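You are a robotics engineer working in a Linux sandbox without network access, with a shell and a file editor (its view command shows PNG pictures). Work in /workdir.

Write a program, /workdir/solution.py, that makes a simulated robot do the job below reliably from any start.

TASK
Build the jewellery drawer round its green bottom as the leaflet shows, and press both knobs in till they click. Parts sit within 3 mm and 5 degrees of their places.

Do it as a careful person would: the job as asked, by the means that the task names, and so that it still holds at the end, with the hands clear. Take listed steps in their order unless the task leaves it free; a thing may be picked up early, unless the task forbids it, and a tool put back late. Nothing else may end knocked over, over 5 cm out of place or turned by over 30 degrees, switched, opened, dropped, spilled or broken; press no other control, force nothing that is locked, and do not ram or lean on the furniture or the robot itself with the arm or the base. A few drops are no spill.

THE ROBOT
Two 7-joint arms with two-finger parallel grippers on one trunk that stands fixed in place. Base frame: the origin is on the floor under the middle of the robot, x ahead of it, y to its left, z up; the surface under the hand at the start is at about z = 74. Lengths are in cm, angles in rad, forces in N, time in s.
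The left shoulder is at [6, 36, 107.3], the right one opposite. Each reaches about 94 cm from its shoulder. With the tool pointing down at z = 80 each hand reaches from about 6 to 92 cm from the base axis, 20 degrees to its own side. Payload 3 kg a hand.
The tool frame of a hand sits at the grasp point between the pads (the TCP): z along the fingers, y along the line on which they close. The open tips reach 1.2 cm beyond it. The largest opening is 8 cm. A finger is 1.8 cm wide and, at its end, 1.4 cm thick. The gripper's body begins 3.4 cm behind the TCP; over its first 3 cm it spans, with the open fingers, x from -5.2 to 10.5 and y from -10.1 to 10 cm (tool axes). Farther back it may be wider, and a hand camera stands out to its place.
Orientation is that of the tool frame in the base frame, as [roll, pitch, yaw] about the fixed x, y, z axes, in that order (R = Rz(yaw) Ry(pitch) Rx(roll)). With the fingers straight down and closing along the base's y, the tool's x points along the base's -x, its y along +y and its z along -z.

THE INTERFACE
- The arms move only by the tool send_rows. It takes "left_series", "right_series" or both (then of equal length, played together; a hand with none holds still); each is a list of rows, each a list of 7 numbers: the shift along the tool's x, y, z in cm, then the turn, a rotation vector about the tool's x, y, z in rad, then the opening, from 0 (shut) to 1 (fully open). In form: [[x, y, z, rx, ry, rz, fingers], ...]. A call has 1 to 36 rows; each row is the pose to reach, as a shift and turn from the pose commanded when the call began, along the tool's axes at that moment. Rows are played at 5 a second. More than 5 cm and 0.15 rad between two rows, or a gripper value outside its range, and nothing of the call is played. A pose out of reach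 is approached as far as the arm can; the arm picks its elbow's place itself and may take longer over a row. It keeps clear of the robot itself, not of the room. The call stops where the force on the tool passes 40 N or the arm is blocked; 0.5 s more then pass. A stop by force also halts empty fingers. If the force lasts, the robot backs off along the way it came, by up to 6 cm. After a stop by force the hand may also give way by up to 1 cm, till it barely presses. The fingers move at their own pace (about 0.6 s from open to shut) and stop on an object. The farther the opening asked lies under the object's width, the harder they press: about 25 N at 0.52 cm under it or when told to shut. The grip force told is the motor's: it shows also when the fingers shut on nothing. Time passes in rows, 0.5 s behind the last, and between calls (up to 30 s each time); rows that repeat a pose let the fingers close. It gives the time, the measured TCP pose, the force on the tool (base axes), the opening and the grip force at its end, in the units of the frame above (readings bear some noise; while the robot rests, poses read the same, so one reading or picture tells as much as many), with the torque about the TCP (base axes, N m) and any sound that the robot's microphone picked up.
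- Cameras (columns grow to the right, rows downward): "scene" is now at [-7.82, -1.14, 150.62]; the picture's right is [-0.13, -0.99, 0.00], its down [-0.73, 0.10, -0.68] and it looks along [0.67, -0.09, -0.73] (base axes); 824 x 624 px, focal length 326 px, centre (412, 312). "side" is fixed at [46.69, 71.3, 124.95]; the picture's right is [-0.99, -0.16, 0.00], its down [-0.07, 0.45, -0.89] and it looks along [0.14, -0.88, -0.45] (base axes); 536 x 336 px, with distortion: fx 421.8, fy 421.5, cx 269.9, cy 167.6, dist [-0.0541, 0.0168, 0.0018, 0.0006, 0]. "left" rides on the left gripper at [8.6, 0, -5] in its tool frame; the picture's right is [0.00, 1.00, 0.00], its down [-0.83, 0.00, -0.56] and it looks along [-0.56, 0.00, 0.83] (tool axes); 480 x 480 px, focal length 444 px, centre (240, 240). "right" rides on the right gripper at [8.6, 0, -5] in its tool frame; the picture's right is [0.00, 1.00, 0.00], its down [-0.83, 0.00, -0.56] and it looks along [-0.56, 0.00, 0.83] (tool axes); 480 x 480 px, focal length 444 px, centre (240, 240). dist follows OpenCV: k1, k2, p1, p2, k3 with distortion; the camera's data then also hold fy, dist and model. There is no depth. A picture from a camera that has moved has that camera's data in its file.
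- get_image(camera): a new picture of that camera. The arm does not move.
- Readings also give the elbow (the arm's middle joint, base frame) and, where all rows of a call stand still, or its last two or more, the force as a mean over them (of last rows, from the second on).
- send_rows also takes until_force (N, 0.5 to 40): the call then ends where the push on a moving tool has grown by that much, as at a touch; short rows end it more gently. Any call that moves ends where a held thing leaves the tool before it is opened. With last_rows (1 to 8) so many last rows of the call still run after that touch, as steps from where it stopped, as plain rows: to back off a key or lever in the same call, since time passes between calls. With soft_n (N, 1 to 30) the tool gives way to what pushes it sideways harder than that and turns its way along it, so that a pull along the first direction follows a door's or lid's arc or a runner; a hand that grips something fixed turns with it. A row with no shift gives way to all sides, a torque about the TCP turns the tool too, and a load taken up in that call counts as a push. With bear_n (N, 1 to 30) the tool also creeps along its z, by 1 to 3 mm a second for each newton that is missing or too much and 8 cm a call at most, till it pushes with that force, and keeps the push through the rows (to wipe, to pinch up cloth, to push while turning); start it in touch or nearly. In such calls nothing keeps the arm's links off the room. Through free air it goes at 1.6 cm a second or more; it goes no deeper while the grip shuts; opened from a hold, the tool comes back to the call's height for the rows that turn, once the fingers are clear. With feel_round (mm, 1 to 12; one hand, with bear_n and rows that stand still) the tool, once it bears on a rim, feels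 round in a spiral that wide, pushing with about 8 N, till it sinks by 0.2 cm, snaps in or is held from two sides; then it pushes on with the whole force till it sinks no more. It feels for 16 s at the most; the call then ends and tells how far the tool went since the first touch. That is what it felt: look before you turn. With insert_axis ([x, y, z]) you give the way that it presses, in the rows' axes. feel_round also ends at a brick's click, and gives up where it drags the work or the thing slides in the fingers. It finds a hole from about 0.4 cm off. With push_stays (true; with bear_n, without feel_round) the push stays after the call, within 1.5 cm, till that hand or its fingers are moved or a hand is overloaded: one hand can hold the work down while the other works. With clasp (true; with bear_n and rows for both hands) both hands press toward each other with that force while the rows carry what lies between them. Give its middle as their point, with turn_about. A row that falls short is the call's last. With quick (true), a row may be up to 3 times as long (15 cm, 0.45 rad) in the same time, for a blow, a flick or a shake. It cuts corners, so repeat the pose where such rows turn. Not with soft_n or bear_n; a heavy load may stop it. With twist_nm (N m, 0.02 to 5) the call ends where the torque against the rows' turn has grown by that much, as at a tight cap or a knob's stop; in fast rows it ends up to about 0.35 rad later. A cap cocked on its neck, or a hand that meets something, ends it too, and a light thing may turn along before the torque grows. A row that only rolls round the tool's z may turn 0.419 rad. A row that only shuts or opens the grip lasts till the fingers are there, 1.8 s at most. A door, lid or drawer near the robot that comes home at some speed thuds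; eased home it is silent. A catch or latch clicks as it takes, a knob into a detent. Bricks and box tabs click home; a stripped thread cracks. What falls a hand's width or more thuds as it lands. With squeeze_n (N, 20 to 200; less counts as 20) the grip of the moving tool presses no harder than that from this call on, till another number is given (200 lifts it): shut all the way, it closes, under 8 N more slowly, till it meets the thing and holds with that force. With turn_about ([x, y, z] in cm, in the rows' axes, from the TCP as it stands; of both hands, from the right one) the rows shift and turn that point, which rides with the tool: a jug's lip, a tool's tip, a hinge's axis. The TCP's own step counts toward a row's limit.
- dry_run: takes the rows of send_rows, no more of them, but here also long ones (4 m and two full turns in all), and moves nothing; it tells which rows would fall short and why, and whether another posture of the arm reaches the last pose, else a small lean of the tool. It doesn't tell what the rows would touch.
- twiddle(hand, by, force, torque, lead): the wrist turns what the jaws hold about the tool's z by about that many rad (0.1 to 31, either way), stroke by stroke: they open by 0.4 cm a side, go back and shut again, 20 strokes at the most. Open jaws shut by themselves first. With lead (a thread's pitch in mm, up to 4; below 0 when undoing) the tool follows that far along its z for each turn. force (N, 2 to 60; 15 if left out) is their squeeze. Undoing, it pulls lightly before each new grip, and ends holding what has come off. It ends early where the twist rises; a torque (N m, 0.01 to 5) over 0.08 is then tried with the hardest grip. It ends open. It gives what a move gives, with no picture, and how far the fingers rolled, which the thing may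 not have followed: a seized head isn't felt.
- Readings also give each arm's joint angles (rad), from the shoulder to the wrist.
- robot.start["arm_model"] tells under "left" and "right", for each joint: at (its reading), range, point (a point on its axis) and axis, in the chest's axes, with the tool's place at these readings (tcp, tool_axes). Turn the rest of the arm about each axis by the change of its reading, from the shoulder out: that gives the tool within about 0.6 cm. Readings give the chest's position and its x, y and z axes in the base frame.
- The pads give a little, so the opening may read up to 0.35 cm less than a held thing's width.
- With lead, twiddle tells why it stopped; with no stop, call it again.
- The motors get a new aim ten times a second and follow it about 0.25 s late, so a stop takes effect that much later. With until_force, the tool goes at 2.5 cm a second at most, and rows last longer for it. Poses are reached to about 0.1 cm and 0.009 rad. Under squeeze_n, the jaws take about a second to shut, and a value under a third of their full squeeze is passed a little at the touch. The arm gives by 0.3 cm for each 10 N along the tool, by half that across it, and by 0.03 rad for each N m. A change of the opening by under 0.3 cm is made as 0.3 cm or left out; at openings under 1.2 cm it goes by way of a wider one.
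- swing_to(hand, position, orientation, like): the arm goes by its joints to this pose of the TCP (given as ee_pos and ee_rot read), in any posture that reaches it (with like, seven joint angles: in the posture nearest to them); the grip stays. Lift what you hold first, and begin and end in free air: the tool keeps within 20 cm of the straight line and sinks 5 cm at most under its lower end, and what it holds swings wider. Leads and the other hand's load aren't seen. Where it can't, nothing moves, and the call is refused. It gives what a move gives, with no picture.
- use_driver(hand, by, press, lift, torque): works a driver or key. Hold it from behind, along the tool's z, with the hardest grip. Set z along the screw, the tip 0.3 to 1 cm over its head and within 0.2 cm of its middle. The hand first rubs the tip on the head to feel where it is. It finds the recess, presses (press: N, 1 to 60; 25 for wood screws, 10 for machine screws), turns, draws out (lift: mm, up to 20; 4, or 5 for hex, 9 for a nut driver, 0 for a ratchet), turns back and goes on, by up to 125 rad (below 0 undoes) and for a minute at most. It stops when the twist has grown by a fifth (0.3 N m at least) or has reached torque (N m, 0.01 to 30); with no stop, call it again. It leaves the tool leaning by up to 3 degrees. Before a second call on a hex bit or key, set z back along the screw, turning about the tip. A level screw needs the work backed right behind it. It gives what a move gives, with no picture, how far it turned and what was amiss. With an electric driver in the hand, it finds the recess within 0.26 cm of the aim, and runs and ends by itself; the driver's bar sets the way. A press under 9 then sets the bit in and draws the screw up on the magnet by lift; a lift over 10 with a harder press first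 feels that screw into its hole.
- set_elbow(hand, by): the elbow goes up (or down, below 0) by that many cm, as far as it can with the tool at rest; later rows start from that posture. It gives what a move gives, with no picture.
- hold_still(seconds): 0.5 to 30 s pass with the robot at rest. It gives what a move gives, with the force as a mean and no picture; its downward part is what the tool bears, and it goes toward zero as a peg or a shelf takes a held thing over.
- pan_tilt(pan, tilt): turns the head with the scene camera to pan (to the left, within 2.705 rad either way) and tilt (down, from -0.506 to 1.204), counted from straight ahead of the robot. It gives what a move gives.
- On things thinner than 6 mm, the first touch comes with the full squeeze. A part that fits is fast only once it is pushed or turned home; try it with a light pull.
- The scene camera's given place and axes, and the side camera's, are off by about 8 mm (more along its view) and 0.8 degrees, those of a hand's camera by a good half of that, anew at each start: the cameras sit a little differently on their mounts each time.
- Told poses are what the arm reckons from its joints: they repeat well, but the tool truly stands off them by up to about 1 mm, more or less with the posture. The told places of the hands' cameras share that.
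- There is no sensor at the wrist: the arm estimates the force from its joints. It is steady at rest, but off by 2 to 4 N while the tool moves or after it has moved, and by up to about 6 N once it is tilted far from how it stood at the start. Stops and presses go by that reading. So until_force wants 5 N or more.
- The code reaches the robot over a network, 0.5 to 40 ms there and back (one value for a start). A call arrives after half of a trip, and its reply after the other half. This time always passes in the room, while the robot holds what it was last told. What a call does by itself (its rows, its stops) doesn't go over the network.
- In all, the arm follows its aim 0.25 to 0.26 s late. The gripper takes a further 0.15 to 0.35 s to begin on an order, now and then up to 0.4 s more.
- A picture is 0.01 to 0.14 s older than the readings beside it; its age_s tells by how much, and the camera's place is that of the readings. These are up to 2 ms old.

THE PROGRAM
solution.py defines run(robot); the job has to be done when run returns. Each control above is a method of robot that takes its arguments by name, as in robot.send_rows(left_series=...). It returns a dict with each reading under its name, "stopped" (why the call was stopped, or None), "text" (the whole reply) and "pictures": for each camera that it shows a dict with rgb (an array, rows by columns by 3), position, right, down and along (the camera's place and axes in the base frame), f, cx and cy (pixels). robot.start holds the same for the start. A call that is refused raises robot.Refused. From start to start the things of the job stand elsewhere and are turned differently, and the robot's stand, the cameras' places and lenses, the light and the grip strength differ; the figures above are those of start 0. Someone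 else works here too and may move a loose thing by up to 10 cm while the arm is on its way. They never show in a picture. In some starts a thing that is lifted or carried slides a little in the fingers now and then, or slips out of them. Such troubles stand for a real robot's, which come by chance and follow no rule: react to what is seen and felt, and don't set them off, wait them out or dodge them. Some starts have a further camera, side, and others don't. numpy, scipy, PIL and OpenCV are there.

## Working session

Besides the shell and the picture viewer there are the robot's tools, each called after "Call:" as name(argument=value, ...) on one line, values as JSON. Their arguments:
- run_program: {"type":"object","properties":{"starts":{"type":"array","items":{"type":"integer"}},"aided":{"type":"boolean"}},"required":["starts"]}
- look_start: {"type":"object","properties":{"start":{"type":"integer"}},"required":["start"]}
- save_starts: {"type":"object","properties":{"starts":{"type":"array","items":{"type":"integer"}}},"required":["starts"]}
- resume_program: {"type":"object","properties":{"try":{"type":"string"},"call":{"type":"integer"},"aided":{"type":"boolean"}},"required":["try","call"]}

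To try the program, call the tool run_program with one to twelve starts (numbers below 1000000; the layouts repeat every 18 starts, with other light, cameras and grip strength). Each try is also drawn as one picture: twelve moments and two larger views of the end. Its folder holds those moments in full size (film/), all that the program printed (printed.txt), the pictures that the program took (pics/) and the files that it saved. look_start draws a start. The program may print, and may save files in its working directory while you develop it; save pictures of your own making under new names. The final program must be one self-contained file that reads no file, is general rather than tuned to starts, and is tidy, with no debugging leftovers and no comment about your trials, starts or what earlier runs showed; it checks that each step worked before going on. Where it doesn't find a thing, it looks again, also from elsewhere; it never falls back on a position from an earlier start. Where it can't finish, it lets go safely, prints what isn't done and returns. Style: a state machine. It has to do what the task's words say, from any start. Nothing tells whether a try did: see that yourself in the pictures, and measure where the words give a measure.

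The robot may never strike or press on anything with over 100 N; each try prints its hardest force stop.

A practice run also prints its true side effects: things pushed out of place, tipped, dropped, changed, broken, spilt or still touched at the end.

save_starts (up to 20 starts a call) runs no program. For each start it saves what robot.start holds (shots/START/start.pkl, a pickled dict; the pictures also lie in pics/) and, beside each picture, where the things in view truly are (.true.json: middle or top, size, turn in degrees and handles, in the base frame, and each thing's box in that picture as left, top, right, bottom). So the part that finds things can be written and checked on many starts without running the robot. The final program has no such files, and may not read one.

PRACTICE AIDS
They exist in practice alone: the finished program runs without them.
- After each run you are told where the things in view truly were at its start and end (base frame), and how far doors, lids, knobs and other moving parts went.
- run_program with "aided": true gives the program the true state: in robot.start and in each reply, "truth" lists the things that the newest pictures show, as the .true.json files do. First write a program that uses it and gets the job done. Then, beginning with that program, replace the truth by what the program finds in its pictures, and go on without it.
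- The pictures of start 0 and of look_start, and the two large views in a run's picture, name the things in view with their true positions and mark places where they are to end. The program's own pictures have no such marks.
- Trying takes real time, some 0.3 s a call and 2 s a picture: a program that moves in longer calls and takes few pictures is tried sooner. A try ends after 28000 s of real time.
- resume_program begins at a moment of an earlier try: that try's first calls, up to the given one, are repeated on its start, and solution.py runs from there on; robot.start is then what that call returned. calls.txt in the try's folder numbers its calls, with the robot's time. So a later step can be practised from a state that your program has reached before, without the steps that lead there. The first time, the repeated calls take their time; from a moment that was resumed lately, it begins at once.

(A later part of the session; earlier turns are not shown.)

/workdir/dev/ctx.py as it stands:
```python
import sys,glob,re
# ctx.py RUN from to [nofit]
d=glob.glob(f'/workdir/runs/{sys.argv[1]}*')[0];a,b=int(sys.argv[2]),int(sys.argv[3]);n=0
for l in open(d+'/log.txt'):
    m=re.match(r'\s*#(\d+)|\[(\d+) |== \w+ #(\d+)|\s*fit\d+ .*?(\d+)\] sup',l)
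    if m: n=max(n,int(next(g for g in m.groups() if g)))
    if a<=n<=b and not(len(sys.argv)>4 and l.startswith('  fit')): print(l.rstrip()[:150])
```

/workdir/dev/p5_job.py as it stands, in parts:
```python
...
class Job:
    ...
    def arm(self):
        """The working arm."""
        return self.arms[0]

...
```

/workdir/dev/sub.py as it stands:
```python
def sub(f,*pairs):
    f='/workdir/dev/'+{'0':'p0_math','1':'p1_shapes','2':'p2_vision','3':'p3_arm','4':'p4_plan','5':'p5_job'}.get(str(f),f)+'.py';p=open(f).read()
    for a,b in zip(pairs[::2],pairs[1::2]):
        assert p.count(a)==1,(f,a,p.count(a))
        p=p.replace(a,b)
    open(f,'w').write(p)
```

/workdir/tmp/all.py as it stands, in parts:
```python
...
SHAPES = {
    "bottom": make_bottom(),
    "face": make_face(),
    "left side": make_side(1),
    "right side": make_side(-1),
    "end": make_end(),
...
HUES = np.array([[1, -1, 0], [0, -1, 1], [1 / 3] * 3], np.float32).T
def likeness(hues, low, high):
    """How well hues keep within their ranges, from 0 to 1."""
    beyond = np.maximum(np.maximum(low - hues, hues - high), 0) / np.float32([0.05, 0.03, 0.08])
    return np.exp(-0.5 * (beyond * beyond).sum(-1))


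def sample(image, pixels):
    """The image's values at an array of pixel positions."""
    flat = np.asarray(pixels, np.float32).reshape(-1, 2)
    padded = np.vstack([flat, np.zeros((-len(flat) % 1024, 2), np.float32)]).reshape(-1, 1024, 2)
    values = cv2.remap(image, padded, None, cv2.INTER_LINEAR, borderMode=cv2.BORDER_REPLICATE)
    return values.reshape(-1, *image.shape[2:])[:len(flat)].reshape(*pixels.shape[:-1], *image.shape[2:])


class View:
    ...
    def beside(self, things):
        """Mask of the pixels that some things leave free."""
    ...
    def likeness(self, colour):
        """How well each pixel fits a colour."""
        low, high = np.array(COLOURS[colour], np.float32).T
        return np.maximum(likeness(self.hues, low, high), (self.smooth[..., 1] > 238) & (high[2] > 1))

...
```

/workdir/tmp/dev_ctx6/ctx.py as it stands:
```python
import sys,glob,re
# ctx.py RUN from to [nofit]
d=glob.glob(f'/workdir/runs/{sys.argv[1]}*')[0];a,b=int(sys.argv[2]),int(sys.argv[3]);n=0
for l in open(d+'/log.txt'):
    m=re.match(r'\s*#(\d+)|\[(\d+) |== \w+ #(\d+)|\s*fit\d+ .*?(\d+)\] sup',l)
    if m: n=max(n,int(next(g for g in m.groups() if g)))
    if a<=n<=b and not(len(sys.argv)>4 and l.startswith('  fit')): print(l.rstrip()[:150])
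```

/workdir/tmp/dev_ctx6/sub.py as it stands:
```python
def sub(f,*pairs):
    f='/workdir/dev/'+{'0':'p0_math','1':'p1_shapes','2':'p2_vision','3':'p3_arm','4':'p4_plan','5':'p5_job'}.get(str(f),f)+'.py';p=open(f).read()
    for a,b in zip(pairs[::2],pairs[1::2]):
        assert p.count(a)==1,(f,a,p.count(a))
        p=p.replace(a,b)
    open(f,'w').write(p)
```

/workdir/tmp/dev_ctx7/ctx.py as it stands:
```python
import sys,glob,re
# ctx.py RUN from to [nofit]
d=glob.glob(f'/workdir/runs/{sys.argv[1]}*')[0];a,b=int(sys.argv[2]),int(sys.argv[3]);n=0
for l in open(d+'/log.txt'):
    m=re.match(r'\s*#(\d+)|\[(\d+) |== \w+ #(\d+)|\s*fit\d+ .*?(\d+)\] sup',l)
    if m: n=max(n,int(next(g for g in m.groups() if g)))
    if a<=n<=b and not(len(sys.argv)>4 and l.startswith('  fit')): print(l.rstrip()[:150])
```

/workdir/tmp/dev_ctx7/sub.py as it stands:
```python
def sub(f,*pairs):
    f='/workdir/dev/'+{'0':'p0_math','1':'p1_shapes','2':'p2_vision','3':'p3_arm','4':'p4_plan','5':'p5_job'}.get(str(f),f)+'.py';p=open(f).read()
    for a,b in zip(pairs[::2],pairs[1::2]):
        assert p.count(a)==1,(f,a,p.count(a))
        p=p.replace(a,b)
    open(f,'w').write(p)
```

```bash
cd /workdir && cat dev/p2_vision.py
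```

```text
# ----------------------------------------------------------------------------------------- vision

TIP = np.array([0.9, 0, 1.03])  # between the fingertips, on the camera's side
HUES = np.array([[1, -1, 0], [0, -1, 1], [1 / 3] * 3], np.float32).T


def likeness(hues, low, high):
    """How well hues keep within their ranges, from 0 to 1."""
    beyond = np.maximum(np.maximum(low - hues, hues - high), 0) / np.float32([0.05, 0.03, 0.08])
    return np.exp(-0.5 * (beyond * beyond).sum(-1))


def sample(image, pixels):
    """The image's values at an array of pixel positions."""
    flat = np.asarray(pixels, np.float32).reshape(-1, 2)
    padded = np.vstack([flat, np.zeros((-len(flat) % 1024, 2), np.float32)]).reshape(-1, 1024, 2)
    values = cv2.remap(image, padded, None, cv2.INTER_LINEAR, borderMode=cv2.BORDER_REPLICATE)
    return values.reshape(-1, *image.shape[2:])[:len(flat)].reshape(*pixels.shape[:-1], *image.shape[2:])


class View:
    """A picture of a hand camera, with the place that it was taken from."""

    def __init__(self, picture, arm):
        self.arm, self.tool, self.told = arm, arm.pose, told_pose(picture)
        self.rgb = np.ascontiguousarray(picture["rgb"], np.uint8)
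        self.focal = picture["f"]
        self.centre = np.array([picture["cx"], picture["cy"]]) - 0.5
        self.fingers = Thing("fingers", arm.pose, Shape(make_fingers(arm.gap)))
        self.load = self.fingers

    @property
    def camera(self):
        return self.told @ self.arm.correction

    def smooth(self):
        return cv2.GaussianBlur(self.rgb.astype(np.float32), (0, 0), 0.7)

    def project(self, points):
        """Pixel positions and depths of points."""
        local = carry(inverse(self.camera), points)
        depth = np.maximum(local[..., 2], 1e-3)
        return self.centre + self.focal * local[..., :2] / depth[..., None], depth

    def shows(self, pixels, margin=3):
        return ((pixels > margin) & (pixels < np.array(self.rgb.shape[1::-1]) - 1 - margin)).all(-1)

    def beside(self, things):
        """Mask of the pixels that some things leave free."""
        mask = np.ones(self.rgb.shape[:2], np.uint8)
        for thing in things:
            for solid in thing.shape.solids:
                pixels, depth = self.project(carry(thing.pose, solid.corners))
                if depth.min() > 0.5:
                    cv2.fillConvexPoly(mask, cv2.convexHull(pixels.astype(np.int32)), 0)
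        return mask

    def clear(self):
        """Mask of the pixels that lie well away from the fingers."""
        return cv2.erode(self.beside([self.fingers]), np.ones((25, 25), np.uint8))

    def hues(self):
        """Redness, blueness and brightness of each pixel, as logarithms relative to the mat."""
        colours = np.log(self.smooth + 4)
        red, green, blue = colours.transpose(2, 0, 1)
        mat = (green - red > 0.14) & (blue - red > 0.14) & (green - blue < 0.12) & (self.clear > 0)
        if mat.sum() > 8000:
            self.arm.mat = np.median(colours[mat], axis=0)
        return (colours - self.arm.mat.astype(np.float32)) @ HUES

    def likeness(self, colour):
        """How well each pixel fits a colour."""
        low, high = np.array(COLOURS[colour], np.float32).T
        return np.maximum(likeness(self.hues, low, high), (self.smooth[..., 1] > 238) & (high[2] > 1))

    def outline(self, things, scene):
        """The edge points of things that show here: rows of point, tangent, tints and a silhouette flag."""
        eye = self.camera[:3, 3]
        found = []
        for thing in things:
            edges = thing.shape.edges @ thing.pose[:3, :3].T
            point, tangent, first, second, bevel1, bevel2 = edges.transpose(1, 0, 2)
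            point = point + thing.pose[:3, 3]
            sight = unit(eye - point)
            front1, front2 = (first * sight).sum(1), (second * sight).sum(1)
            rim = (front1 > 0) != (front2 > 0)
            crease = (front1 > 0) & (front2 > 0) & ((first * second).sum(1) < 0.8)
            share = np.where(rim, (front1 > 0) == (front1 + front2 > 0), 0.5)[:, None]
            inset = point - share * bevel1 - (1 - share) * bevel2
            keep = (rim | crease) & self.shows(self.project(point)[0]) & (abs((tangent * sight).sum(1)) < 0.97)
            tangent = tangent * np.copysign(1, (np.cross(sight, tangent) * (first + second)).sum(1))[:, None]
            found.append(np.c_[point, inset, tangent, thing.shape.tints, rim][keep])
        found = np.vstack(found)
        for other in {*things, *scene, self.fingers, self.load}:
            back = inverse(other.pose)
            found = found[~other.shape.hides(carry(back, found[:, :3]), carry(back, eye))]
        return found[:, 3:]

    def motion(self, trace):
        """Where edge points show, the way across their edges, and how their shifts move them that way."""
        pixels, depth = self.project(trace[:, :3])
        across = unit(self.project(trace[:, :3] + 0.01 * trace[:, 3:6])[0] - pixels)[:, ::-1] * [1, -1]
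        local = np.c_[across, -(across * (pixels - self.centre)).sum(1) / self.focal]
        return pixels, across, (local * (self.focal / depth)[:, None]) @ self.camera[:3, :3].T

    def strokes(self, things, scene):
        """Where the edge points of things show and which way they run, as rows that are near if they look alike."""
        pixels, across, _ = self.motion(self.outline(things, scene))
        return np.c_[pixels, 6 * (across[:, 0] ** 2 - across[:, 1] ** 2), 12 * across.prod(1)]

    def profiles(self, trace, radius):
        """From -radius to radius pixels across edge points: slope, contrast and how well the colour suits."""
        pixels, across, _ = self.motion(trace)
        grid = (pixels[:, None, None] + across[:, None, None] * np.arange(-radius - 3, radius + 4)[:, None, None]
                + (across[:, ::-1] * [1, -1])[:, None, None] * np.array([-2.0, 0.0, 2.0])[:, None])
        colours = sample(self.smooth, grid).mean(2)
        slope = norm(colours[:, 4:-2] - colours[:, 2:-4])
        suits = likeness(sample(self.hues, grid).mean(2), trace[:, None, 6:9], trace[:, None, 9:12])
        suits = np.maximum(suits, (colours.max(2) > 245) & (trace[:, 11:12] > 1))
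        suits = np.minimum(suits[:, :-6], np.maximum(suits[:, 6:], trace[:, 12:]))
        return slope, slope / (20 + norm(colours[:, 3:-3])), 0.2 + 0.8 * suits


def freedom(shifts, turns, axes=np.eye(4)):
    """The spread of a pose as six twists, the two loosest shifts first.

    shifts and turns are standard deviations along and about the x, y and z of the given axes.
    """
    twists = np.kron(np.eye(2), axes[:3, :3]) * np.r_[shifts, turns]
    return twists[:, [*np.argsort(shifts)[::-1], 3, 4, 5]]


def resting(place, yaw, height=0.06):
    """The freedom of a thing that stands on a level surface."""
    return freedom((place, place, min(height, 0.9 * place)), (1e-5, 1e-5, yaw))


class Fit:
    """Moves a rigid group of things till its edges lie on those in the views.

    support is the share of the edges that are seen where they should be; weakest is that share
    among the edges that pin down the least certain of the loose shifts; doubt is the greatest
    share of missing edges among those that pin down one.
    """

    CONTRAST = 0.05

    def __init__(self, things, views, spread, scene=()):
        self.things, self.views, self.spread, self.scene = things, views, spread, scene
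        self.start = [thing.pose for thing in things]
        self.centre = np.mean([thing.middle for thing in things], axis=0)
        self.support = self.weakest = self.doubt = 0.0
        self.set(np.zeros(6))
        if self.count >= 12:
            self.set(self.search())
            for width in (2.5, 1.6, 1.2, 1.0):
                self.set(self.refine(width), trace=False)

    def set(self, amounts, trace=True):
        before = self.things[0].pose
        self.amounts, self.step = amounts, self.spread @ amounts
        for thing, start in zip(self.things, self.start):
            thing.pose = nudged(start, self.step, self.centre)
        if trace:
            traces = [(view, view.outline(self.things, self.scene)) for view in self.views]
            self.traces = [pair for pair in traces if len(pair[1])]
            self.count = sum(len(trace) for _, trace in traces)
        else:
            step = self.things[0].pose @ inverse(before)
            for _, trace in self.traces:
                trace[:, :3], trace[:, 3:6] = carry(step, trace[:, :3]), trace[:, 3:6] @ step[:3, :3].T

    def gradient(self, view, trace):
        """How many pixels each edge point moves for each freedom, and for each cm across its edge."""
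        motion = view.motion(trace)[2]
        return np.c_[motion, np.cross(trace[:, :3] - self.centre - self.step[:3], motion)] @ self.spread, norm(motion)

    def search(self):
        """Tries a grid over the two loose shifts and that other freedom which moves the edges most."""
        traces = [(view, trace[::max(1, self.count // 500)]) for view, trace in self.traces]
        slopes = np.vstack([self.gradient(view, trace)[0] for view, trace in traces])
        ranges = 2.5 * np.percentile(abs(slopes), 95, axis=0)
        loose = [0, 1, 2 + ranges[2:].argmax()]
        slopes, ranges = slopes[:, loose], ranges[loose]
        steps = np.clip(np.ceil(ranges / 1.5), 1, 9).astype(int)
        radius = int(min(2.5 * abs(slopes).sum(1).max() + 4, 120))
        _, contrast, suits = np.hstack([view.profiles(trace, radius) for view, trace in traces])
        peaks = suits * (contrast >= ndimage.maximum_filter1d(contrast, 3)) * contrast / (contrast + 2 * self.CONTRAST)
        blur = max(1.2, 0.5 * (ranges / steps).max())
        reach = np.arange(-int(2.5 * blur), int(2.5 * blur) + 1)
        merit = np.max([np.roll(peaks, k, 1) * np.exp(-0.5 * (k / blur) ** 2) for k in reach], axis=0)
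        grid = np.array(list(itertools.product(*[np.linspace(-2.5, 2.5, 2 * n + 1) for n in steps])))
        columns = np.clip(np.rint(grid @ slopes.T).astype(int) + radius, 0, 2 * radius)
        scores = merit[np.arange(len(merit)), columns].mean(1) - 0.002 * (grid ** 2).sum(1)
        return grid[scores.argmax()] @ np.eye(6)[loose]

    def refine(self, width):
        """One robust least-squares step on the edges that lie within some widths."""
        if not self.traces:
            return self.amounts
        gradient, pixels = map(np.concatenate, zip(*[self.gradient(view, trace) for view, trace in self.traces]))
        slope, contrast, suits = np.hstack([view.profiles(trace, 10) for view, trace in self.traces])
        scale = np.minimum(width * np.maximum(pixels / 30, 1.0), 4.0)
        peak = (slope[:, 1:-1] >= slope[:, :-2]) & (slope[:, 1:-1] > slope[:, 2:])
        nearness = np.exp(-0.5 * (np.arange(-9, 10) / scale[:, None]) ** 2)
        rows, best = np.arange(len(slope)), 1 + (peak * np.sqrt(contrast * suits)[:, 1:-1] * nearness).argmax(1)
        before, top, after = (slope[rows, best + k] for k in (-1, 0, 1))
        offset = best - 10 + np.clip(0.5 * (after - before) / np.maximum(2 * top - before - after, 1e-6), -1, 1)
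        strength = contrast[rows, best] ** 2 / (contrast[rows, best] ** 2 + self.CONTRAST ** 2)
        hit = suits[rows, best] * strength * np.exp(-0.5 * (offset / scale) ** 2)
        weighted = gradient.T * hit / (6 * (0.4 ** 2 + (0.012 * pixels) ** 2))
        shifts = gradient[:, :2] / pixels[:, None] / norm(self.spread[:, :2].T)
        self.support = hit.mean()
        self.weakest = eigvalsh(shifts.T * hit @ shifts, shifts.T @ shifts + 0.2 * np.eye(2))[0]
        self.doubt = eigvalsh(shifts.T * (1 - hit) @ shifts, shifts.T @ shifts + 0.2 * np.eye(2))[1]
        return self.amounts + np.linalg.solve(np.eye(6) + weighted @ gradient, weighted @ offset - self.amounts)

    def pixels_from(self, pose):
        """How far the edges have moved in the first picture, at the most, since the first thing had a pose."""
        view, trace = self.traces[0]
        pixels, across, _ = view.motion(trace)
        before = view.project(carry(pose @ inverse(self.things[0].pose), trace[:, :3]))[0]
        return abs(((pixels - before) * across).sum(1)).max()

    def ground(self):
        """Puts the things back at the height that they are known to have."""
        for thing in self.things:
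            thing.pose = shift(z=-self.step[2]) @ thing.pose
        return self

    def undo(self):
        for thing, start in zip(self.things, self.start):
            thing.pose = start


def refit(thing, views, scene, reach, lengthwise=0.0):
    """Measures a thing that lies within about the reach of its pose, or some more along its length."""
    size = thing.shape.size
    length = thing.pose[:3, size.argmax()]
    axes, turn = spin(Z, np.arctan2(length[1], length[0])), min(2.5 * reach / size.max(), 0.2)
    along = max(reach, lengthwise * norm(length[:2]))
    if thing.steady:
        return Fit([thing], views, freedom((along, reach, min(0.09, 0.9 * reach)), (1e-5, 1e-5, turn), axes), scene).ground()
    roll, less = min(1.5 * reach / np.median(size), 0.2), 0.3 * reach
    for shifts, turns in (((along, reach, less), (0.3 * roll, 0.3 * turn, turn)),
                          ((0.9 * less, less, reach), (roll, 0.3 * turn, 0.3 * turn)),
                          ((less, 0.9 * less, reach), (0.3 * turn, turn, 0.3 * turn)),
                          ((less, less, 0.9 * less), (0.3 * roll, 0.3 * turn, 0.3 * turn))):
        fit = Fit([thing], views, freedom(shifts, turns, axes), scene)
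    return fit


def shared_features(views):
    """Rows of two views' numbers and the rays along which their cameras see the same feature."""
    sift, matcher = cv2.SIFT_create(nfeatures=900, contrastThreshold=0.015), cv2.BFMatcher()
    features = []
    for view in views:
        spots, marks = sift.detectAndCompute(cv2.cvtColor(view.rgb, cv2.COLOR_RGB2GRAY), view.clear)
        pixels = np.array([spot.pt for spot in spots]).reshape(-1, 2) - 0.25
        features.append((np.c_[(pixels - view.centre) / view.focal, np.ones(len(spots))], marks))
    pairs = []
    for i, j in itertools.combinations(range(len(views)), 2):
        if min(len(features[i][0]), len(features[j][0])) > 2:
            pairs += [(i, j, *features[i][0][best.queryIdx], *features[j][0][best.trainIdx])
                      for best, next_best in matcher.knnMatch(features[i][1], features[j][1], k=2)
                      if best.distance < 0.72 * next_best.distance]
    return np.array(pairs)


def fingertip_ray(views):
    """The ray along which a camera sees the point between its fingertips, or None if they are not made out."""
    view = copy.copy(views[0])
    view.smooth = np.mean([other.smooth for other in views], axis=0)
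    half = view.arm.gap / 2
    plates = [box((0.87, TIP[0]), (s * (half + 0.93), s * (half + 1.43)), (-0.55, TIP[2])) for s in (-1, 1)]
    tips = view.fingers = view.load = Thing("fingertips", view.tool, Shape(plates, colour="white"))
    fit = Fit([tips], [view], freedom((0.3, 0.35, 0.1), (1e-5, 1e-5, 0.002), view.camera))
    LOG.write(f"  TIPS {fit.support:.2f} {fit.step.round(2)} {turn_of(view.arm.correction) * 50} {view.arm.correction[:3, 3]}\n")  # DEV
    return unit(carry(inverse(view.camera) @ tips.pose, TIP)) if fit.support > 0.4 else None


def calibrate(arm, views):
    """Finds how the camera truly sits on the hand, from features that the views share and from the fingertips."""
    pairs = shared_features(views)
    if len(pairs) < 60:
        raise Trouble(f"the {arm.name} camera shows too little to be calibrated")
    first, second = pairs[:, :2].astype(int).T
    told, focal = np.array([view.told for view in views]), views[0].focal

    def misses(values, scale, tip_ray):
        correction = pose_of(values[:3], values[3:] / 50)
        cameras = told @ correction
        ray1 = np.einsum("nij,nj->ni", cameras[first, :3, :3], pairs[:, 2:5])
        ray2 = np.einsum("nij,nj->ni", cameras[second, :3, :3], pairs[:, 5:8])
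        base = unit(cameras[first, :3, 3] - cameras[second, :3, 3])
        plane1, plane2 = np.cross(base, ray1), np.cross(base, ray2)
        miss = focal * (plane1 * ray2).sum(1) / np.hypot(norm(plane1), norm(plane2))
        tip_miss = [] if tip_ray is None else unit(carry(inverse(arm.mount @ correction), TIP)) - tip_ray
        return np.r_[miss / np.hypot(miss, scale), 0.3 * values, np.multiply(tip_miss, 2 * focal)]

    values = np.zeros(6)
    for anchored in (False, True, True):
        tip_ray = fingertip_ray(views) if anchored else None
        for scale in (10, 4, 1.5, 0.8):
            values = least_squares(misses, values, args=(scale, tip_ray)).x
        arm.correction = pose_of(values[:3], values[3:] / 50)


class Finder:
    """Looks for things in a set of views, by their colour seen from above and then by their edges.

    Colours and edges that known things account for count for less.
    """

    CORNER, CELL, CELLS = np.array([20.0, -68.0]), 0.25, (368, 544)

    def __init__(self, views, area=None, known=()):
        self.views, self.known, self.layers, self.likenesses = views, known, {}, {}
        self.area = self.find_mat() if area is None else area

    def layer(self, colour, height):
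        """A map of how much a level plane shows a colour, averaged over the views."""
        height = round(height * 3) / 3
        if (colour, height) not in self.layers:
            cells = np.indices(self.CELLS).transpose(1, 2, 0) * self.CELL + self.CORNER
            points = np.dstack([cells, np.full(self.CELLS, height)]).astype(np.float32)
            if colour not in self.likenesses:
                alike = [thing for thing in self.known if thing.shape.colour == colour and thing.kind in SHAPES]
                self.likenesses = {colour: [
                    np.dstack([view.likeness(colour) * np.float32(0.4 + 0.6 * view.beside(alike)) * view.clear, view.clear])
                    for view in self.views]}
            total = np.zeros((*self.CELLS, 2), np.float32)
            for view, likeness in zip(self.views, self.likenesses[colour]):
                pixels = view.project(points)[0].astype(np.float32)
                steepness = unit(view.camera[:3, 3] - points)[..., 2:]
                total += cv2.remap(likeness, pixels, None, cv2.INTER_LINEAR) * steepness ** 4
            self.layers[colour, height] = total[..., 0] / np.maximum(total[..., 1], 0.05)
        return self.layers[colour, height]

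    def find_mat(self):
        """The region that the work mat covers."""
        labels, count = ndimage.label(ndimage.binary_opening(self.layer("mat", TABLE) > 0.6, iterations=3))
        if not count:
            raise Trouble("the work mat is not in sight")
        cells = np.argwhere(labels == 1 + np.bincount(labels.ravel())[1:].argmax())
        return region(cv2.boxPoints(cv2.minAreaRect(np.float32(cells * self.CELL + self.CORNER))))

    def guesses(self, shape, stance, scene, count):
        """The best poses by colour alone, with their scores; the stance tells the way up and the height."""
        tops, rings, centre = top_view(shape, stance)
        level = np.median(tops[:, 2])
        pitch = 1 if np.ptp(tops[:, :2], axis=0).min() < 3 else 2
        seeds = cv2.blur(self.layer(shape.colour, level), (3, 3)) > 0.25
        cells = np.argwhere(seeds[::pitch, ::pitch]) * pitch
        places = np.c_[cells * self.CELL + self.CORNER, np.full(len(cells), level - 0.15)]
        free = self.area.distance(places) < (3.5 if shape.size.max() < 30 else -10)
        for thing in scene:
            free &= thing.distance(places) > 0
        cells, places = cells[free], places[free]
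        yaws = np.arange(0, 2 * np.pi, np.clip(0.3 / norm(tops[:, :2]).max(), 0.025, 0.3))
        scores = np.zeros((len(yaws), len(cells)), np.float32)
        for points, weight in ((tops, 1 / len(tops)), (rings, -1 / len(rings))):
            for x, y, z in points:
                layer = np.pad(self.layer(shape.colour, z), 100)
                offsets = complex(x, y) * np.exp(1j * yaws) / self.CELL + (100 + 100j)
                flat = np.rint(offsets.real).astype(int) * layer.shape[1] + np.rint(offsets.imag).astype(int)
                scores += weight * layer.ravel()[flat[:, None] + cells @ [layer.shape[1], 1]]
        best, guesses = scores.max(0), []
        while len(guesses) < count and best.max(initial=0) > 0.15:
            k = best.argmax()
            pose = shift(*places[k, :2]) @ spin(Z, yaws[scores[:, k].argmax()]) @ shift(*-centre) @ stance
            guesses.append((best[k], pose))
            best[shape.distance(carry(inverse(pose), places)) < 0.6] = 0
        return guesses

    def find(self, kinds, stance, scene):
        """The best match for any of the kinds, which share one outline, and how sure it is."""
        best, merit = None, 0
        for score, pose in self.guesses(SHAPES[kinds[0]], stance, scene, 3):
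            if score > merit:
                under = [*carry(pose, SHAPES[kinds[0]].middle)[:2], TABLE + 0.25]
                if any(other.kind == "bottom" and other.distance(under) < 0 for other in scene):
                    pose = shift(z=0.5) @ pose
                thing, support = best_turn(kinds, pose, self.views, scene)
                if score * support > merit and all(thing.overlap(other) < 0.3 for other in scene):
                    best, merit = thing, score * support
        return best, merit

    def sightings(self, kind):
        """Poses at which a kind's colour shows, in any stance and also on top of things; the best first."""
        shape, scene, found = SHAPES[kind], self.known, []
        for stance, height in itertools.product(stances(kind), (0, 1.3, 3, 5)):
            found += [(score, pose) for score, pose in self.guesses(shape, shift(z=height) @ stance, scene, 3)
                      if surface(carry(pose, shape.skin), scene).max() > TABLE + height - 0.9]
        return [pose for _, pose in sorted(found, key=lambda pair: -pair[0])]

    def known_edges(self):
        things = [thing for thing in self.known if thing.kind in SHAPES]
        return [cKDTree(view.strokes(things, self.known)) for view in self.views]

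    def novelty(self, thing):
        """The share of a thing's edges that do not fall on those of known things."""
        gaps = [tree.query(view.strokes([thing], self.known))[0] for view, tree in zip(self.views, self.known_edges)]
        return np.mean(np.concatenate([[0], *gaps]) > 5)

    def match(self, kind, poses, berths):
        """The best match and its edges' support: right in one of the berths, or let down from one of the poses."""
        shape, scene, matches = SHAPES[kind], self.known, []
        for pose in poses:
            rest = settled(shape, pose, scene)
            floor = surface(carry(pose, [shape.centroid]), scene)[0]
            flat = shift(z=floor - carry(pose, shape.corners)[:, 2].min()) @ pose
            matches.append(best_turn([kind], flat, self.views, scene, floor < TABLE + 0.6))
            if max(apart(rest, flat)) > 0.1:
                matches.append(best_turn([kind], rest, self.views, scene, False))
        matches = [(thing, support * min(0.25 + self.novelty(thing), 1)) for thing, support in matches]
        for thing in (Thing(kind, berth) for berth in berths):
            matches.append((thing, refit(thing, self.views, scene, 0.15).support + 0.05))
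        matches = [pair for pair in matches if all(pair[0].overlap(other) < 0.45 for other in scene)]
        return max(matches, key=lambda pair: pair[1] - 0.05 * (not pair[0].steady), default=(None, 0.0))


def top_view(shape, stance):
    """Points on a shape's coloured top and in a ring round it, about their centre; that centre."""
    solids = [solid.moved(stance) for solid in shape.painted]
    corners = np.vstack([solid.corners[:, :2] for solid in solids])
    low, high = corners.min(0), corners.max(0)
    grid = np.mgrid[low[0] - 1:high[0] + 1:0.11, low[1] - 1:high[1] + 1:0.11].reshape(2, -1).T
    spans = [solid.span(np.c_[grid, np.zeros(len(grid))], Z) for solid in solids]
    heights = np.max([np.where(leave > enter, leave, 0) for enter, leave in spans], axis=0)
    tops = np.c_[grid, heights][heights > 0]
    gaps, nearest = cKDTree(tops[:, :2]).query(grid, distance_upper_bound=0.7)
    around = (gaps > 0.3) & (gaps < 0.7)
    centre, chooser, chosen = (low + high) / 2, np.random.default_rng(0), []
    rings = np.c_[grid[around], tops[nearest[around], 2]]
    for points in (tops, rings[shape.distance(carry(inverse(stance), rings)) > 0]):
        points = points - [*centre, 0]
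        odds = 0.1 + (norm(points[:, :2]) / norm(points[:, :2]).max()) ** 8
        chosen.append(chooser.choice(points, 70, p=odds / odds.sum()))
    return *chosen, centre


def best_turn(kinds, pose, views, scene, steady=True):
    """Fits the kinds at the turns that look alike; gives the best thing and its edges' support."""
    upright = pose[2, 2] > 0.8
    turns = 9 if kinds[0] == ("pull" if upright else "knob") else 1 if upright and kinds[0] in LIKE_TURNED else 2
    fits = []
    for kind, k in itertools.product(kinds, range(turns)):
        shape = SHAPES[kind]
        normal = pose[:3, np.abs(pose[2, :3]).argmax()]
        axis = Z if steady else normal * np.sign(normal[2])
        start = nudged(pose, np.r_[0, 0, 0, 2 * np.pi * k / turns * axis], carry(pose, shape.middle))
        fits.append(refit(Thing(kind, start, steady=steady), views, scene, 0.2 if steady else 0.3, shape.size.max() / 40))
    best = max(fits, key=lambda fit: fit.support)
    return best.things[0], best.support
```

```bash
cd /workdir && export OMP_NUM_THREADS=1 OPENBLAS_NUM_THREADS=1 && sed -i '/LOG.write(f"  TIPS/d' dev/p2_vision.py && python3 tmp/mem.py 025_start70
```

```text
import peak 93 now 93 cpu 0.3
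load peak 107 now 107 cpu 0.3
views peak 123 now 123 cpu 0.4
cal peak 204 now 204 cpu 1.1
cal peak 228 now 228 cpu 1.8
finder peak 327 now 328 cpu 2.3
stock peak 371 now 371 cpu 28.2
38
0.010371863395982388
sight peak 371 now 333 cpu 32.6
sight peak 371 now 362 cpu 35.4
27
```

```bash
cd /workdir && export OMP_NUM_THREADS=1 OPENBLAS_NUM_THREADS=1 && cp -r dev tmp/dev_ctx8a && cat > tmp/e.py <<'EOF'
import sys; sys.path.insert(0,'/workdir/dev')
from sub import sub
sub(2,'''    def hues(self):
        """Redness, blueness and brightness of each pixel, as logarithms relative to the mat."""
''','''    def mat(self):
        """The logarithm of the mat's colour; as it was last seen, if too little of the mat shows here."""
''','''        return (colours - self.arm.mat.astype(np.float32)) @ HUES
''','''        return self.arm.mat.astype(np.float32)

    def hues(self, colours):
        """Redness, blueness and brightness of colours, as logarithms relative to the mat."""
        return (np.log(colours + 4) - self.mat) @ HUES
''','likeness(self.hues, low, high)','likeness(self.hues(self.smooth), low, high)',
'likeness(sample(self.hues, grid).mean(2), trace','likeness(self.hues(colours), trace',
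'''        self.views, self.known, self.layers, self.likenesses = views, known, {}, {}
''','''        self.views, self.known = views, known
        self.colour, self.likenesses, self.layers = None, [], {}
''',
'''        height = round(height * 3) / 3
        if (colour, height) not in self.layers:
''','''        if colour != self.colour:
            alike = [thing for thing in self.known if thing.shape.colour == colour and thing.kind in SHAPES]
            shares = (view.likeness(colour) * (0.4 + 0.6 * view.beside(alike)) for view in self.views)
            self.likenesses = [np.uint8(255 * np.dstack([share * view.clear, view.clear]))
                               for view, share in zip(self.views, shares)]
            self.colour, self.layers = colour, {}
        height = round(height * 3) / 3
        if height not in self.layers:
''','''            if colour not in self.likenesses:
                alike = [thing for thing in self.known if thing.shape.colour == colour and thing.kind in SHAPES]
                self.likenesses = {colour: [
                    np.dstack([view.likeness(colour) * np.float32(0.4 + 0.6 * view.beside(alike)) * view.clear, view.clear])
                    for view in self.views]}
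''','','zip(self.views, self.likenesses[colour])','zip(self.views, self.likenesses)',
'''            self.layers[colour, height] = total[..., 0] / np.maximum(total[..., 1], 0.05)
        return self.layers[colour, height]''','''            self.layers[height] = total[..., 0] / np.maximum(total[..., 1], 0.05 * 255)
        return self.layers[height]''')
EOF
python3 tmp/e.py && python3 tmp/mem.py 025_start70; python3 dev/ctx.py 025_start67 630 830 nofit | grep -v "^  #.* n[0-9]* *p" | head -60
```

```text
import peak 93 now 93 cpu 0.3
load peak 107 now 107 cpu 0.3
views peak 123 now 123 cpu 0.4
cal peak 205 now 205 cpu 1.1
cal peak 228 now 228 cpu 1.9
finder peak 231 now 231 cpu 2.3
stock peak 261 now 262 cpu 24.9
3
0.010354169148800605
sight peak 261 now 262 cpu 28.7
sight peak 261 now 262 cpu 31.2
8
  FLAW back cover: off [-0.03  0.01 -0.  ] turned -0.002 support 0.70 free 0.73 rise -0.04 proud None
== plan #631
== pick #632 ('knob', 'right', None, 'lean 0.85', 'width 1.3 open 2.7', '')
[637 t960] pick: the knob is not where it was
== plan #637
== search #637
[656 t982] found the knob at [ 67.8 -16.3  74.7]
== plan #656
== check #656
== plan #662
== pick #663 ('knob', 'right', None, 'lean 0.25', 'width 1.9 open 3.3', '')
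  #669 t1004 r n9 until=8 p[ 68.12 -16.42  75.64] F[ 0. -0. -1.] gap3.26
  #670 t1007 r n6 squee=60 p[ 68.12 -16.42  75.64] F[ 0.  0. -2.] gap1.80
== set_down #672
  #677 t1019 r n13 until=6 p[ 66.34 -31.86  75.61] F[ 0. -1.  1.] gap1.80 stopped in row 13: TOUCH
== let_go #677
== plan #686
== pick #687 ('knob', 'right', None, 'lean 0.85', 'width 1.3 open 2.7', '')
  #694 t1043 r n9 until=8 p[ 65.95 -32.7   75.6 ] F[ 1. -3. -0.] gap2.74
  #695 t1045 r n6 squee=60 p[ 65.95 -32.7   75.6 ] F[ 1. -3. -1.] gap1.25
== approach #697
== align #701
== lower #705
  #706 t1062 r n6 until=7 p[ 56.57 -37.79  76.72] F[0. 1. 3.] gap1.25
== let_go #706
== plan #708
  #711 t1074 r n0 hand=right posit=[52.0, -50.0, 106.0] orien=[3.141592653589793, 2.220446049250313e-16, 3.141592653589793] like=[-0.3, -0.1, 0.0, 2.3
== pick #712 ('knob', 'right', 'front knob', 'lean 0.00', 'width 1.3 open 2.7', '')
  #718 t1084 r n9 until=8 p[ 57.   -38.53  76.72] F[ 1. -2.  2.] gap2.71
  #719 t1087 r n6 squee=60 p[ 57.   -38.53  76.73] F[ 1. -2.  2.] gap1.25
== approach #721
== align #724
== lower #727
  #728 t1100 r n5 until=7 p[ 55.98 -10.24  79.41] F[1. 0. 3.] gap1.25
  #729 t1102 r n5 until=7 p[ 55.95 -10.24  79.02] F[2. 0. 2.] gap1.25 stopped in row 5: TOUCH
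== snap_in #730
  #731 t1106 r n26 until=20 p[ 56.   -10.19  79.01] F[ 2. -0.  4.] gap1.25 stopped in row 12: TOUCH
  #732 t1111 r n26 until=30 p[ 55.97 -10.15  78.63] F[-1. -1.  5.] gap1.27 stopped in row 21: TOUCH heard: snap
== let_go #732
== check #734
  FLAW front knob: off [-0.04  0.01 -0.  ] turned 0.007 support 0.73 free 0.75 rise -0.02 proud None
== plan #741
== pick #742 ('knob', 'left', None, 'lean 0.00', 'width 1.3 open 2.7', '')
[745 t1133] pick: the knob is not where it was
== plan #745
== search #745
[827 t1261] search: no camera gets a view of the place
== plan #827
== search #827
```

```bash
cd /workdir && sed -n 140,499p dev/p4_plan.py
```

```text
PAD = np.mgrid[-0.7:0.71:0.14, 0:1, -0.5:1.11:0.1].reshape(3, -1).T


@dataclass(eq=False)
class Grip:
    """The tool's pose in a thing's frame, and the landing at which the thing can be let go on the table.

    Fingers that come with a skew turn the thing as they shut; leeway is how much of that it will follow.
    """
    tool: np.ndarray
    width: float
    cost: float = 0.0
    leeway: float = 0.0
    skew: np.ndarray = None
    landing: np.ndarray = None
    opening: float = 8.0

    @property
    def square(self):
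        return self.skew is None

    def on(self, thing):
        """The tool's pose as the fingers begin to shut."""
        return thing.pose @ (self.tool if self.square else self.tool @ self.skew)


def upright_grips(kind, hold):
    """The grips with which a part goes into the drawer: from above, straight or leaning."""
    tips, across, width = HOLDS[kind][hold]
    count = LIKE_TURNED.get(kind, 1)
    turns = [(2 * np.pi * k / count, 0) for k in range(count)] + [(0, np.pi)] * (count == 1)
    for (turn, flip), lean in itertools.product(turns, LEANS):
        tool = (spin(Z, turn) @ pose_of(tips + 0.6 * abs(np.sin(lean)) * Z) @ spin(Z, across + flip)
                @ spin(Y, lean) @ DOWN @ shift(z=-1.2))
        tail_hidden = kind.endswith("side") and tool[1, 0] > 0
        yield Grip(tool, width, 4 * abs(lean) + 1.5 * tail_hidden)


def knob_grips(leans):
    """Grips across the head of a lying knob; a lean above zero lifts the camera's side."""
    for lean in leans:
        tool = spin(Z, 0.0 if lean >= 0 else np.pi) @ spin(Y, lean) @ DOWN
        tips = carry(tool, [(-0.9, 0, 1.15), (0.9, 0, 1.15)])
        tool = shift(-0.98 - tips[:, 0].min(), 0, TABLE + 0.13 - tips[:, 2].min()) @ tool
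        yield Grip(inverse(LYING) @ tool, 1.3)


def pinch(shape, tool):
    """The grip that the pads get on a shape near a tool pose, or None if they would not hold it."""
    enter, leave = np.array([solid.span(carry(tool, PAD), tool[:3, 1]) for solid in shape.solids]).transpose(1, 0, 2)
    near, far = np.where(leave > enter, enter, np.inf).min(0), np.where(leave > enter, leave, -np.inf).max(0)
    touching = np.sum((near < near.min() + 0.1) & (far > far.max() - 0.1))
    if touching < 8 or not 0.4 < far.max() - near.min() < 7:
        return None
    return Grip(tool @ shift(y=(far.max() + near.min()) / 2), far.max() - near.min(), 20 / touching)


def square_grips(thing):
    """Grips from above across a thing's axes, however it lies: deep or shallow, straight or leaning."""
    shape, up = thing.shape, thing.pose[2, :3]
    axes = [unit(np.cross(up, Z)), Z] if thing.kind == "knob" and abs(up[2]) < 0.9 else [X, Y, Z]
    for across in (sign * axis for axis in axes for sign in (1, -1) if abs(axis @ up) < 0.7):
        down = unit((up @ across) * across - up)
        frame = pose_of(shape.centroid)
        frame[:3, :3] = np.c_[np.cross(across, down), across, down]
        corners = carry(inverse(frame), shape.corners)
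        half, top, foot = abs(corners[:, 0]).max(), corners[:, 2].min(), corners[:, 2].max()
        offsets = np.r_[0, half - 1, 1 - half] if half > 1.7 else [0]
        offsets = np.r_[offsets, [x for x in (-7, -4.6, -2.5, 2.5, 4.6, 7) if abs(x) < half - 1.5]]
        deep = min(foot - 0.15, top + 2.0)
        depths = [deep, top + 0.8] if deep > top + 1.3 else [deep]
        for x, depth, lean in itertools.product(offsets, depths, (0, -0.25, 0.25, -0.5, 0.5, -0.7, 0.7, -0.82, 0.82)):
            grip = pinch(shape, frame @ shift(x, 0, depth - 0.6 * abs(np.sin(lean))) @ spin(Y, lean) @ shift(z=-1.2))
            if grip:
                yield replace(grip, cost=grip.cost + 3 * abs(lean) + 0.3 * abs(x) + (depth < deep),
                              leeway=np.arctan2(half - abs(x) - 0.4, grip.width / 2) * (shape.size.max() < 10))


def with_skews(thing, grips):
    """The grips, and such as meet the thing turned or tipped a little against them."""
    for grip in grips:
        tool = thing.pose @ grip.tool
        turns = [turn for turn in (-0.5, -0.25, 0.25, 0.5) if abs(turn) < grip.leeway]
        slope = np.arcsin(tool[2, 1])
        tips = {-0.2, -0.1, 0, 0.1, 0.2} if abs(slope) < 0.1 else {0, slope / 2, slope}
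        for turn, tip in itertools.product([0] + turns, tips):
            step = np.r_[abs(tip) * (grip.width / 2 + 0.8) * Z, turn * Z + tip * unit(tool[:3, 0] * [1, 1, 0])]
            skew = inverse(tool) @ nudged(tool, step, carry(tool, [0, 0, 1.2])) if turn or tip else None
            yield replace(grip, cost=grip.cost + 16 * abs(turn) + 25 * abs(tip), skew=skew)


def free_opening(thing, grip, scene):
    """The best opening with which the hand gets to a grip and up again, or None."""
    tool = grip.on(thing)
    if hand_room(tool, grip.width + 0.3, scene) < -0.1:
        return None
    way = [tool, tool @ shift(z=-2), tool @ shift(z=-4.5), tool @ shift(z=-9), shift(z=2.5) @ tool]
    for margin in (0.7, 0.45, 0.27) if grip.square else (1.2, 0.7):
        opening = min(grip.width + 2 * margin, 8)
        if (all(hand_room(pose, opening, scene) >= 0 for pose in way)
                and hand_room(tool, opening - 0.3, [thing]) >= 0):
            return opening
    return None


# --------------------------------------------------------------------------------------- planning

@dataclass
class Seat:
    """Where a carried thing goes. If it has anchors, they are looked at again on the way there.

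    rests is how the thing turns once it is let go; an offer is a place in the air, for the other hand.
    """
    locate: callable
    anchors: list = ()
    entry: float = 2.0
    release: float = 0.0
    step: Step = None
    rests: np.ndarray = field(default_factory=lambda: np.eye(4))
    cost: float = 0.0
    offer: bool = False


@dataclass
class Move:
    thing: Thing
    arm: Arm
    grip: Grip
    seat: Seat
    attempt: int = 0
    views: list = None


def plan_moves(thing, grips, seats, arms, scene):
    """The ways to take a thing to one of the seats, the best first; the first arm is preferred."""
    places = [(seat, shift(z=seat.release) @ seat.locate()) for seat in seats]
    options = []
    for arm, grip in itertools.product(arms, list(grips)):
        pick = grip.on(thing)
        first = min(arm.slack(pick), arm.slack(pick @ shift(z=-9)))
        cost = grip.cost + 0.15 * max(3 - first, 0) + 0.2 * (arm is not arms[0]) + failure_cost(thing, arm, grip)
        for seat, place in places if first > 0 else ():
            second = arm.slack(place @ grip.tool)
            if second > 0:
                rolls = arm.bearings(pick)[2], arm.bearings(place @ grip.tool)[2]
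                strain = 0.1 * np.ptp(rolls) + 0.04 * np.dot(rolls, rolls) + 0.2 * max(4 - second, 0)
                options.append((cost + seat.cost + strain, arm, grip, seat, place))
    openings = {}
    for _, arm, grip, seat, place in sorted(options, key=lambda option: option[0]):
        if grip not in openings:
            openings[grip] = grip.opening if arm.load else free_opening(thing, grip, scene)
        if openings[grip] and all(hand_room(shift(z=up) @ place @ grip.tool, grip.width, scene) >= -0.12
                                  for up in (0, 2)):
            yield Move(thing, arm, replace(grip, opening=openings[grip]), seat)


def usable(thing, grips, arms, scene):
    """The best few of the grips that are in reach and have room."""
    grips = sorted(grips, key=lambda grip: grip.cost + min(failure_cost(thing, arm, grip) for arm in arms))
    near = (grip for grip in grips
            if any(min(arm.slack(grip.on(thing)), arm.slack(grip.on(thing) @ shift(z=-9))) > 0 for arm in arms))
    return itertools.islice((grip for grip in near if arms[0].load or free_opening(thing, grip, scene)), 6)


def failure_cost(thing, arm, grip):
    """What speaks against a grip because ones like it have failed."""
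    return sum(1 + (arm is other) for other, failed in thing.failures
               if np.dot(apart(grip.tool, failed.tool), (1, 2)) < 0.8)


def untried_first(moves):
    """The moves in their order, but those last whose like has failed twice."""
    later = []
    for move in moves:
        if failure_cost(move.thing, move.arm, move.grip) < 4:
            yield move
        else:
            later.append(move)
    yield from later


def landing(shape, grip, stance):
    """The least askew pose on the table at which the hand has room and from which a shape falls into a stance."""
    axis = np.cross((stance @ grip.tool)[:3, 2], -Z)
    limit = 0.7 * tipping(shape, stance, unit(np.cross(axis, Z))) if norm(axis) > 0.1 else 0.0
    for askew in np.arange(0, min(limit, 0.55) + 1e-6, 0.06):
        pose = on_table(shape, spin(unit(axis), askew) @ stance)
        if hand_room(pose @ grip.tool, grip.width + 0.5, []) >= -0.03:
            return pose
    return None


def free_places(thing, stance, mat, scene, arms):
    """Shifts and turns that lay a thing on the mat with room round it and in easy reach, each with a cost."""
    corner, cell = np.array([16.0, -68.0]), 0.5
    cells = np.insert(np.indices((176, 272)).transpose(1, 2, 0) * cell + corner, 2, TABLE + 0.3, axis=2)
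    spare = np.min([other.distance(cells) for other in scene] + [1 - mat.distance(cells)], axis=0)
    spots = np.mgrid[32:86:2.0, -52:53:2.0].reshape(2, -1).T
    nearest = np.min([norm(spots - arm.shoulder[:2]) for arm in arms], axis=0)
    effort = 0.15 * norm(spots - thing.middle[:2]) + 0.5 * np.maximum(abs(nearest - 54) - 10, 0)
    places = []
    for turn in np.arange(8) * np.pi / 4:
        outline = np.unique(np.rint(carry(spin(Z, turn) @ stance, thing.shape.skin)[:, :2] / cell), axis=0)
        least = spare[tuple(((spots[:, None] - corner) / cell + outline).astype(int).T)].min(0)
        costs = effort - 2 * np.minimum(least, 4) - 0.5 * np.minimum(least, 6)
        places += [(costs[k], shift(*spots[k]) @ spin(Z, turn)) for k in np.argsort(costs + 99 * (least < 1.2))[:40]
                   if least[k] >= 1.2]
    return places


def swept(start, goal):
    """Points along the rim of the bottom on its way from one pose to another."""
    turn, way = wrap(yaw_of(goal) - yaw_of(start)), goal[:3, 3] - start[:3, 3]
    skin = SHAPES["bottom"].skin
    return np.vstack([carry(nudged(start, t * np.r_[way, turn * Z], start[:3, 3]), skin[::2])
                      for t in np.linspace(0, 1, 3 + int(norm(way) / 3 + abs(turn) * 5))])


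def off_site(pose, site):
    """How far the points of the bottom lie from their places at a site, as a mean."""
    return np.hypot(norm(site[:2, 3] - pose[:2, 3]), GYRATION * wrap(yaw_of(site) - yaw_of(pose)))


def in_the_way(things, start, site):
    """The things that lie on the bottom, on its way to a site or too near to the drawer there."""
    way, drawer, felt = swept(start, site), Thing("drawer", site, DRAWER), Thing("bottom", shift(z=0.25) @ start)
    found = []
    for thing in things:
        margin = 2.4 if thing.corners[:, 2].max() > TABLE + 3 else 0.8
        snug = min(room(carry(start, SHAPES["bottom"].skin), [thing]) - 0.05, 0.5)
        if ((off_site(start, site) > 0.7 and room(way, [thing]) < snug) or room(thing.skin, [felt]) < -0.15
                or (thing.kind != "face" and room(thing.skin, [drawer]) < margin)):
            found.append(thing)
    return found


def hemmed_in(thing, site, fixed, arms):
    """Whether the drawer's walls would leave the hands no plain grip on a thing that lies where it was found."""
    scene = fixed + [Thing("drawer", site, DRAWER)]
    return (apart(thing.pose, thing.home)[0] < 1 and thing.corners[:, 2].max() < TABLE + 2
            and not any(usable(thing, square_grips(thing), arms, scene)))


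def plan_site(bottom, loose, fixed, arms):
    """Where to build: near the bottom, in reach of both hands, with room for them all round."""
    leaflet = next(thing for thing in fixed if thing.kind == "leaflet")
    start = bottom.pose
    askew = wrap(-np.pi / 2 - yaw_of(start))
    turns = {0.0, askew, *np.linspace(0, askew, 1 + int(abs(askew) / 0.2))}
    hands = [shift(0, 6.4, 4.4) @ DOWN] + [shift(u, -1, 4.4) @ spin(Z, np.pi / 2) @ DOWN for u in (-9.8, 9.8)]
    options = []
    for dx, dy, turn in itertools.product(np.arange(-18, 11), np.arange(-18, 22), turns):
        site = nudged(start, np.r_[dx, dy, 0, turn * Z], start[:3, 3])
        cost = (np.hypot(dx, dy) + 8 * abs(turn)) * 0.3 + 1.5 * bool(dx or dy or turn)
        cost += 12 * max(abs(askew - turn) - 0.3, 0)
        for arm in arms:
            far = norm(carry(site, [(u, v, 0) for u in (-8, 8) for v in (-3, 2)])[:, :2] - arm.shoulder[:2]).max()
            cost += 0.4 * max(far - 76, 0) + 0.8 * max(far - 80, 0)
        options.append((cost, site))
    best, least, snug = None, np.inf, min(room(bottom.skin, fixed), 0.3) - 0.05
    for cost, site in sorted(options, key=lambda option: option[0]):
        if cost > least:
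            break
        if (room(carry(site, DRAWER_POINTS), fixed) > 1.2 and room(swept(start, site), fixed) > snug
                and min(hand_room(site @ hand, 2, [leaflet]) for hand in hands) > 1.2):
            cost += sum(6 if thing.kind == "face" else 2.5 for thing in in_the_way(loose, start, site))
            if cost < least:
                best, least = site, cost
    if best is None:
        raise Trouble("there is no room to build the drawer")
    return best


def plan_strokes(bottom, site, scene):
    """Strokes that draw the bottom toward a site, the best first: a point on it, its way, the new pose."""
    options = []
    for u, v, most in itertools.product((-7, 0, 7), (-3.5, 0, 3.5), (1, 2, 4, 10)):
        spot, pose = np.array([u, v, 0.5]), bottom.pose
        way = (carry(site, spot) - carry(pose, spot)) * [1, 1, 0]
        way = unit(way) * min(norm(way), most)
        for _ in range(4):
            lever = pose[:3, :2] @ spot[:2]
            turn = np.cross(lever, way / 4) / (lever @ lever + GYRATION ** 2)
            pose = nudged(pose, np.r_[way / 4, turn], carry(pose, spot))
        if apart(pose, bottom.pose)[1] < 0.35:
            options.append((off_site(pose, site), carry(bottom.pose, spot), way, pose))
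    snug = min(room(bottom.skin, scene), 0.3) - 0.05
    for rest, point, way, pose in sorted(options, key=lambda option: option[0]):
        if rest < off_site(bottom.pose, site) - 0.05 and room(swept(bottom.pose, pose), scene) > snug:
            yield point, way, pose


def plan_touch(points, opening, way, heading, arms, scene):
    """An arm and a tool pose that put the fingertips on one of the points and take them some way on, or None."""
    options = []
    for arm, point, turn, lean in itertools.product(arms, points, np.arange(12) * np.pi / 6, (0, -0.2, -0.4, 0.3)):
        tool = pose_of(point + 0.65 * abs(lean) * Z) @ spin(Z, heading + turn) @ spin(Y, lean) @ DOWN @ shift(z=-1.2)
        if min(arm.slack(tool), arm.slack(pose_of(way) @ tool)) > 0.5:
            swing = abs(arm.bearings(tool)[0] - arm.bearings(arm.aim)[0])
            options.append((0.2 * swing + 8 * abs(lean) + 3 * norm(point - points[0]) + (arm is not arms[0]), arm, tool))
    for _, arm, tool in sorted(options, key=lambda option: option[0]):
        if all(hand_room(pose_of(np.multiply(way, t) + 0.2 * Z) @ tool, opening, scene) >= 0 for t in (0, 0.5, 1)):
            return arm, tool
    return None


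def plan_drags(thing, mat, arms, scene):
    """Touches on top of a thing, each with a way that draws it into the open and into reach; the best first."""
    def merit(way):
        far = min(norm((points[0] + way - arm.shoulder)[:2]) for arm in arms)
        return (sum(room(thing.skin + t * way, scene) for t in (0.2, 0.6, 1))
                - 0.5 * max(far - 68, 0) - max(mat.distance(points[0] + way), 0))

    points = carry(thing.pose, thing.shape.centroid) + np.insert([(0, 0), *ring(0.4)[::4]], 2, 0, axis=1)
    points[:, 2] = surface(points, [thing])
    snug = min(room(thing.skin, scene), 0.3) - 0.1
    for way in sorted(np.insert(ring(4.0), 2, 0, axis=1), key=merit, reverse=True):
        if all(room(thing.skin + t * way, scene) > snug for t in (0.2, 0.6, 1)):
            touch = plan_touch(points, 0.0, way, 0.0, arms, scene)
            if touch:
                yield touch, way


def plan_route(arm, goal, opening, scene):
    """Waypoints to a goal: up, over everything and down."""
    start, hang = arm.aim, 3.0
    if arm.load:
        load = carry(arm.load.pose, arm.load.thing.shape.skin)
        hang = max(1.5, *(pose[2, 3] - carry(pose, load)[:, 2].min() for pose in (start, goal)))
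    best, most = None, -np.inf
    for extra, back in ((0, 0), (0, 6), (5, 0), (5, 12), (14, 8), (24, 0)):
        height = TABLE + 6.8 + hang + extra
        ends = [shift(z=max(height - pose[2, 3], 0)) @ pose for pose in (start, goal)]
        route = [ends[0], *[shift(x=-back) @ end for end in ends if back], ends[1], goal]
        poses = [pose for a, b in zip(route[:-2], route[1:-1]) for pose in arm.between(a, b, 3, 0.2)]
        spare = min(min(hand_room(pose, opening, scene), arm.slack(pose) + 1.8,
                        room(carry(pose, load), scene) if arm.load else 4) for pose in poses)
        if spare > most:
            best, most = route, spare
        if spare > 0.8:
            break
    if most < -0.3:
        raise Trouble(f"the {arm.name} hand finds no free way")
    return best


def vantages(arm, other, target, distance, scene):
    """Poses from which the hand's camera sees a point steeply from above, well apart from each other."""
    heading = arm.bearings(arm.aim)[0]
    options, eyes = [], []
    for turn, slant in itertools.product(np.arange(-5, 6) * np.pi / 6, (0.05, 0.2, 0.35, 0.5, 0.65, 0.8)):
        pose = arm.aiming(target, distance, heading + turn, slant)
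        if arm.slack(pose) > 1:
            options.append((slant + 0.2 * abs(arm.bearings(pose)[0] - heading), pose))
    for _, pose in sorted(options, key=lambda option: option[0]):
        eye = (pose @ arm.mount)[:2, 3]
        if (all(abs(eye - earlier).min() > 0.2 * distance for earlier in eyes)
                and hand_room(pose, 8, scene) > 1.5 and arm.reaches(other, pose)):
            eyes.append(eye)
            yield pose
```

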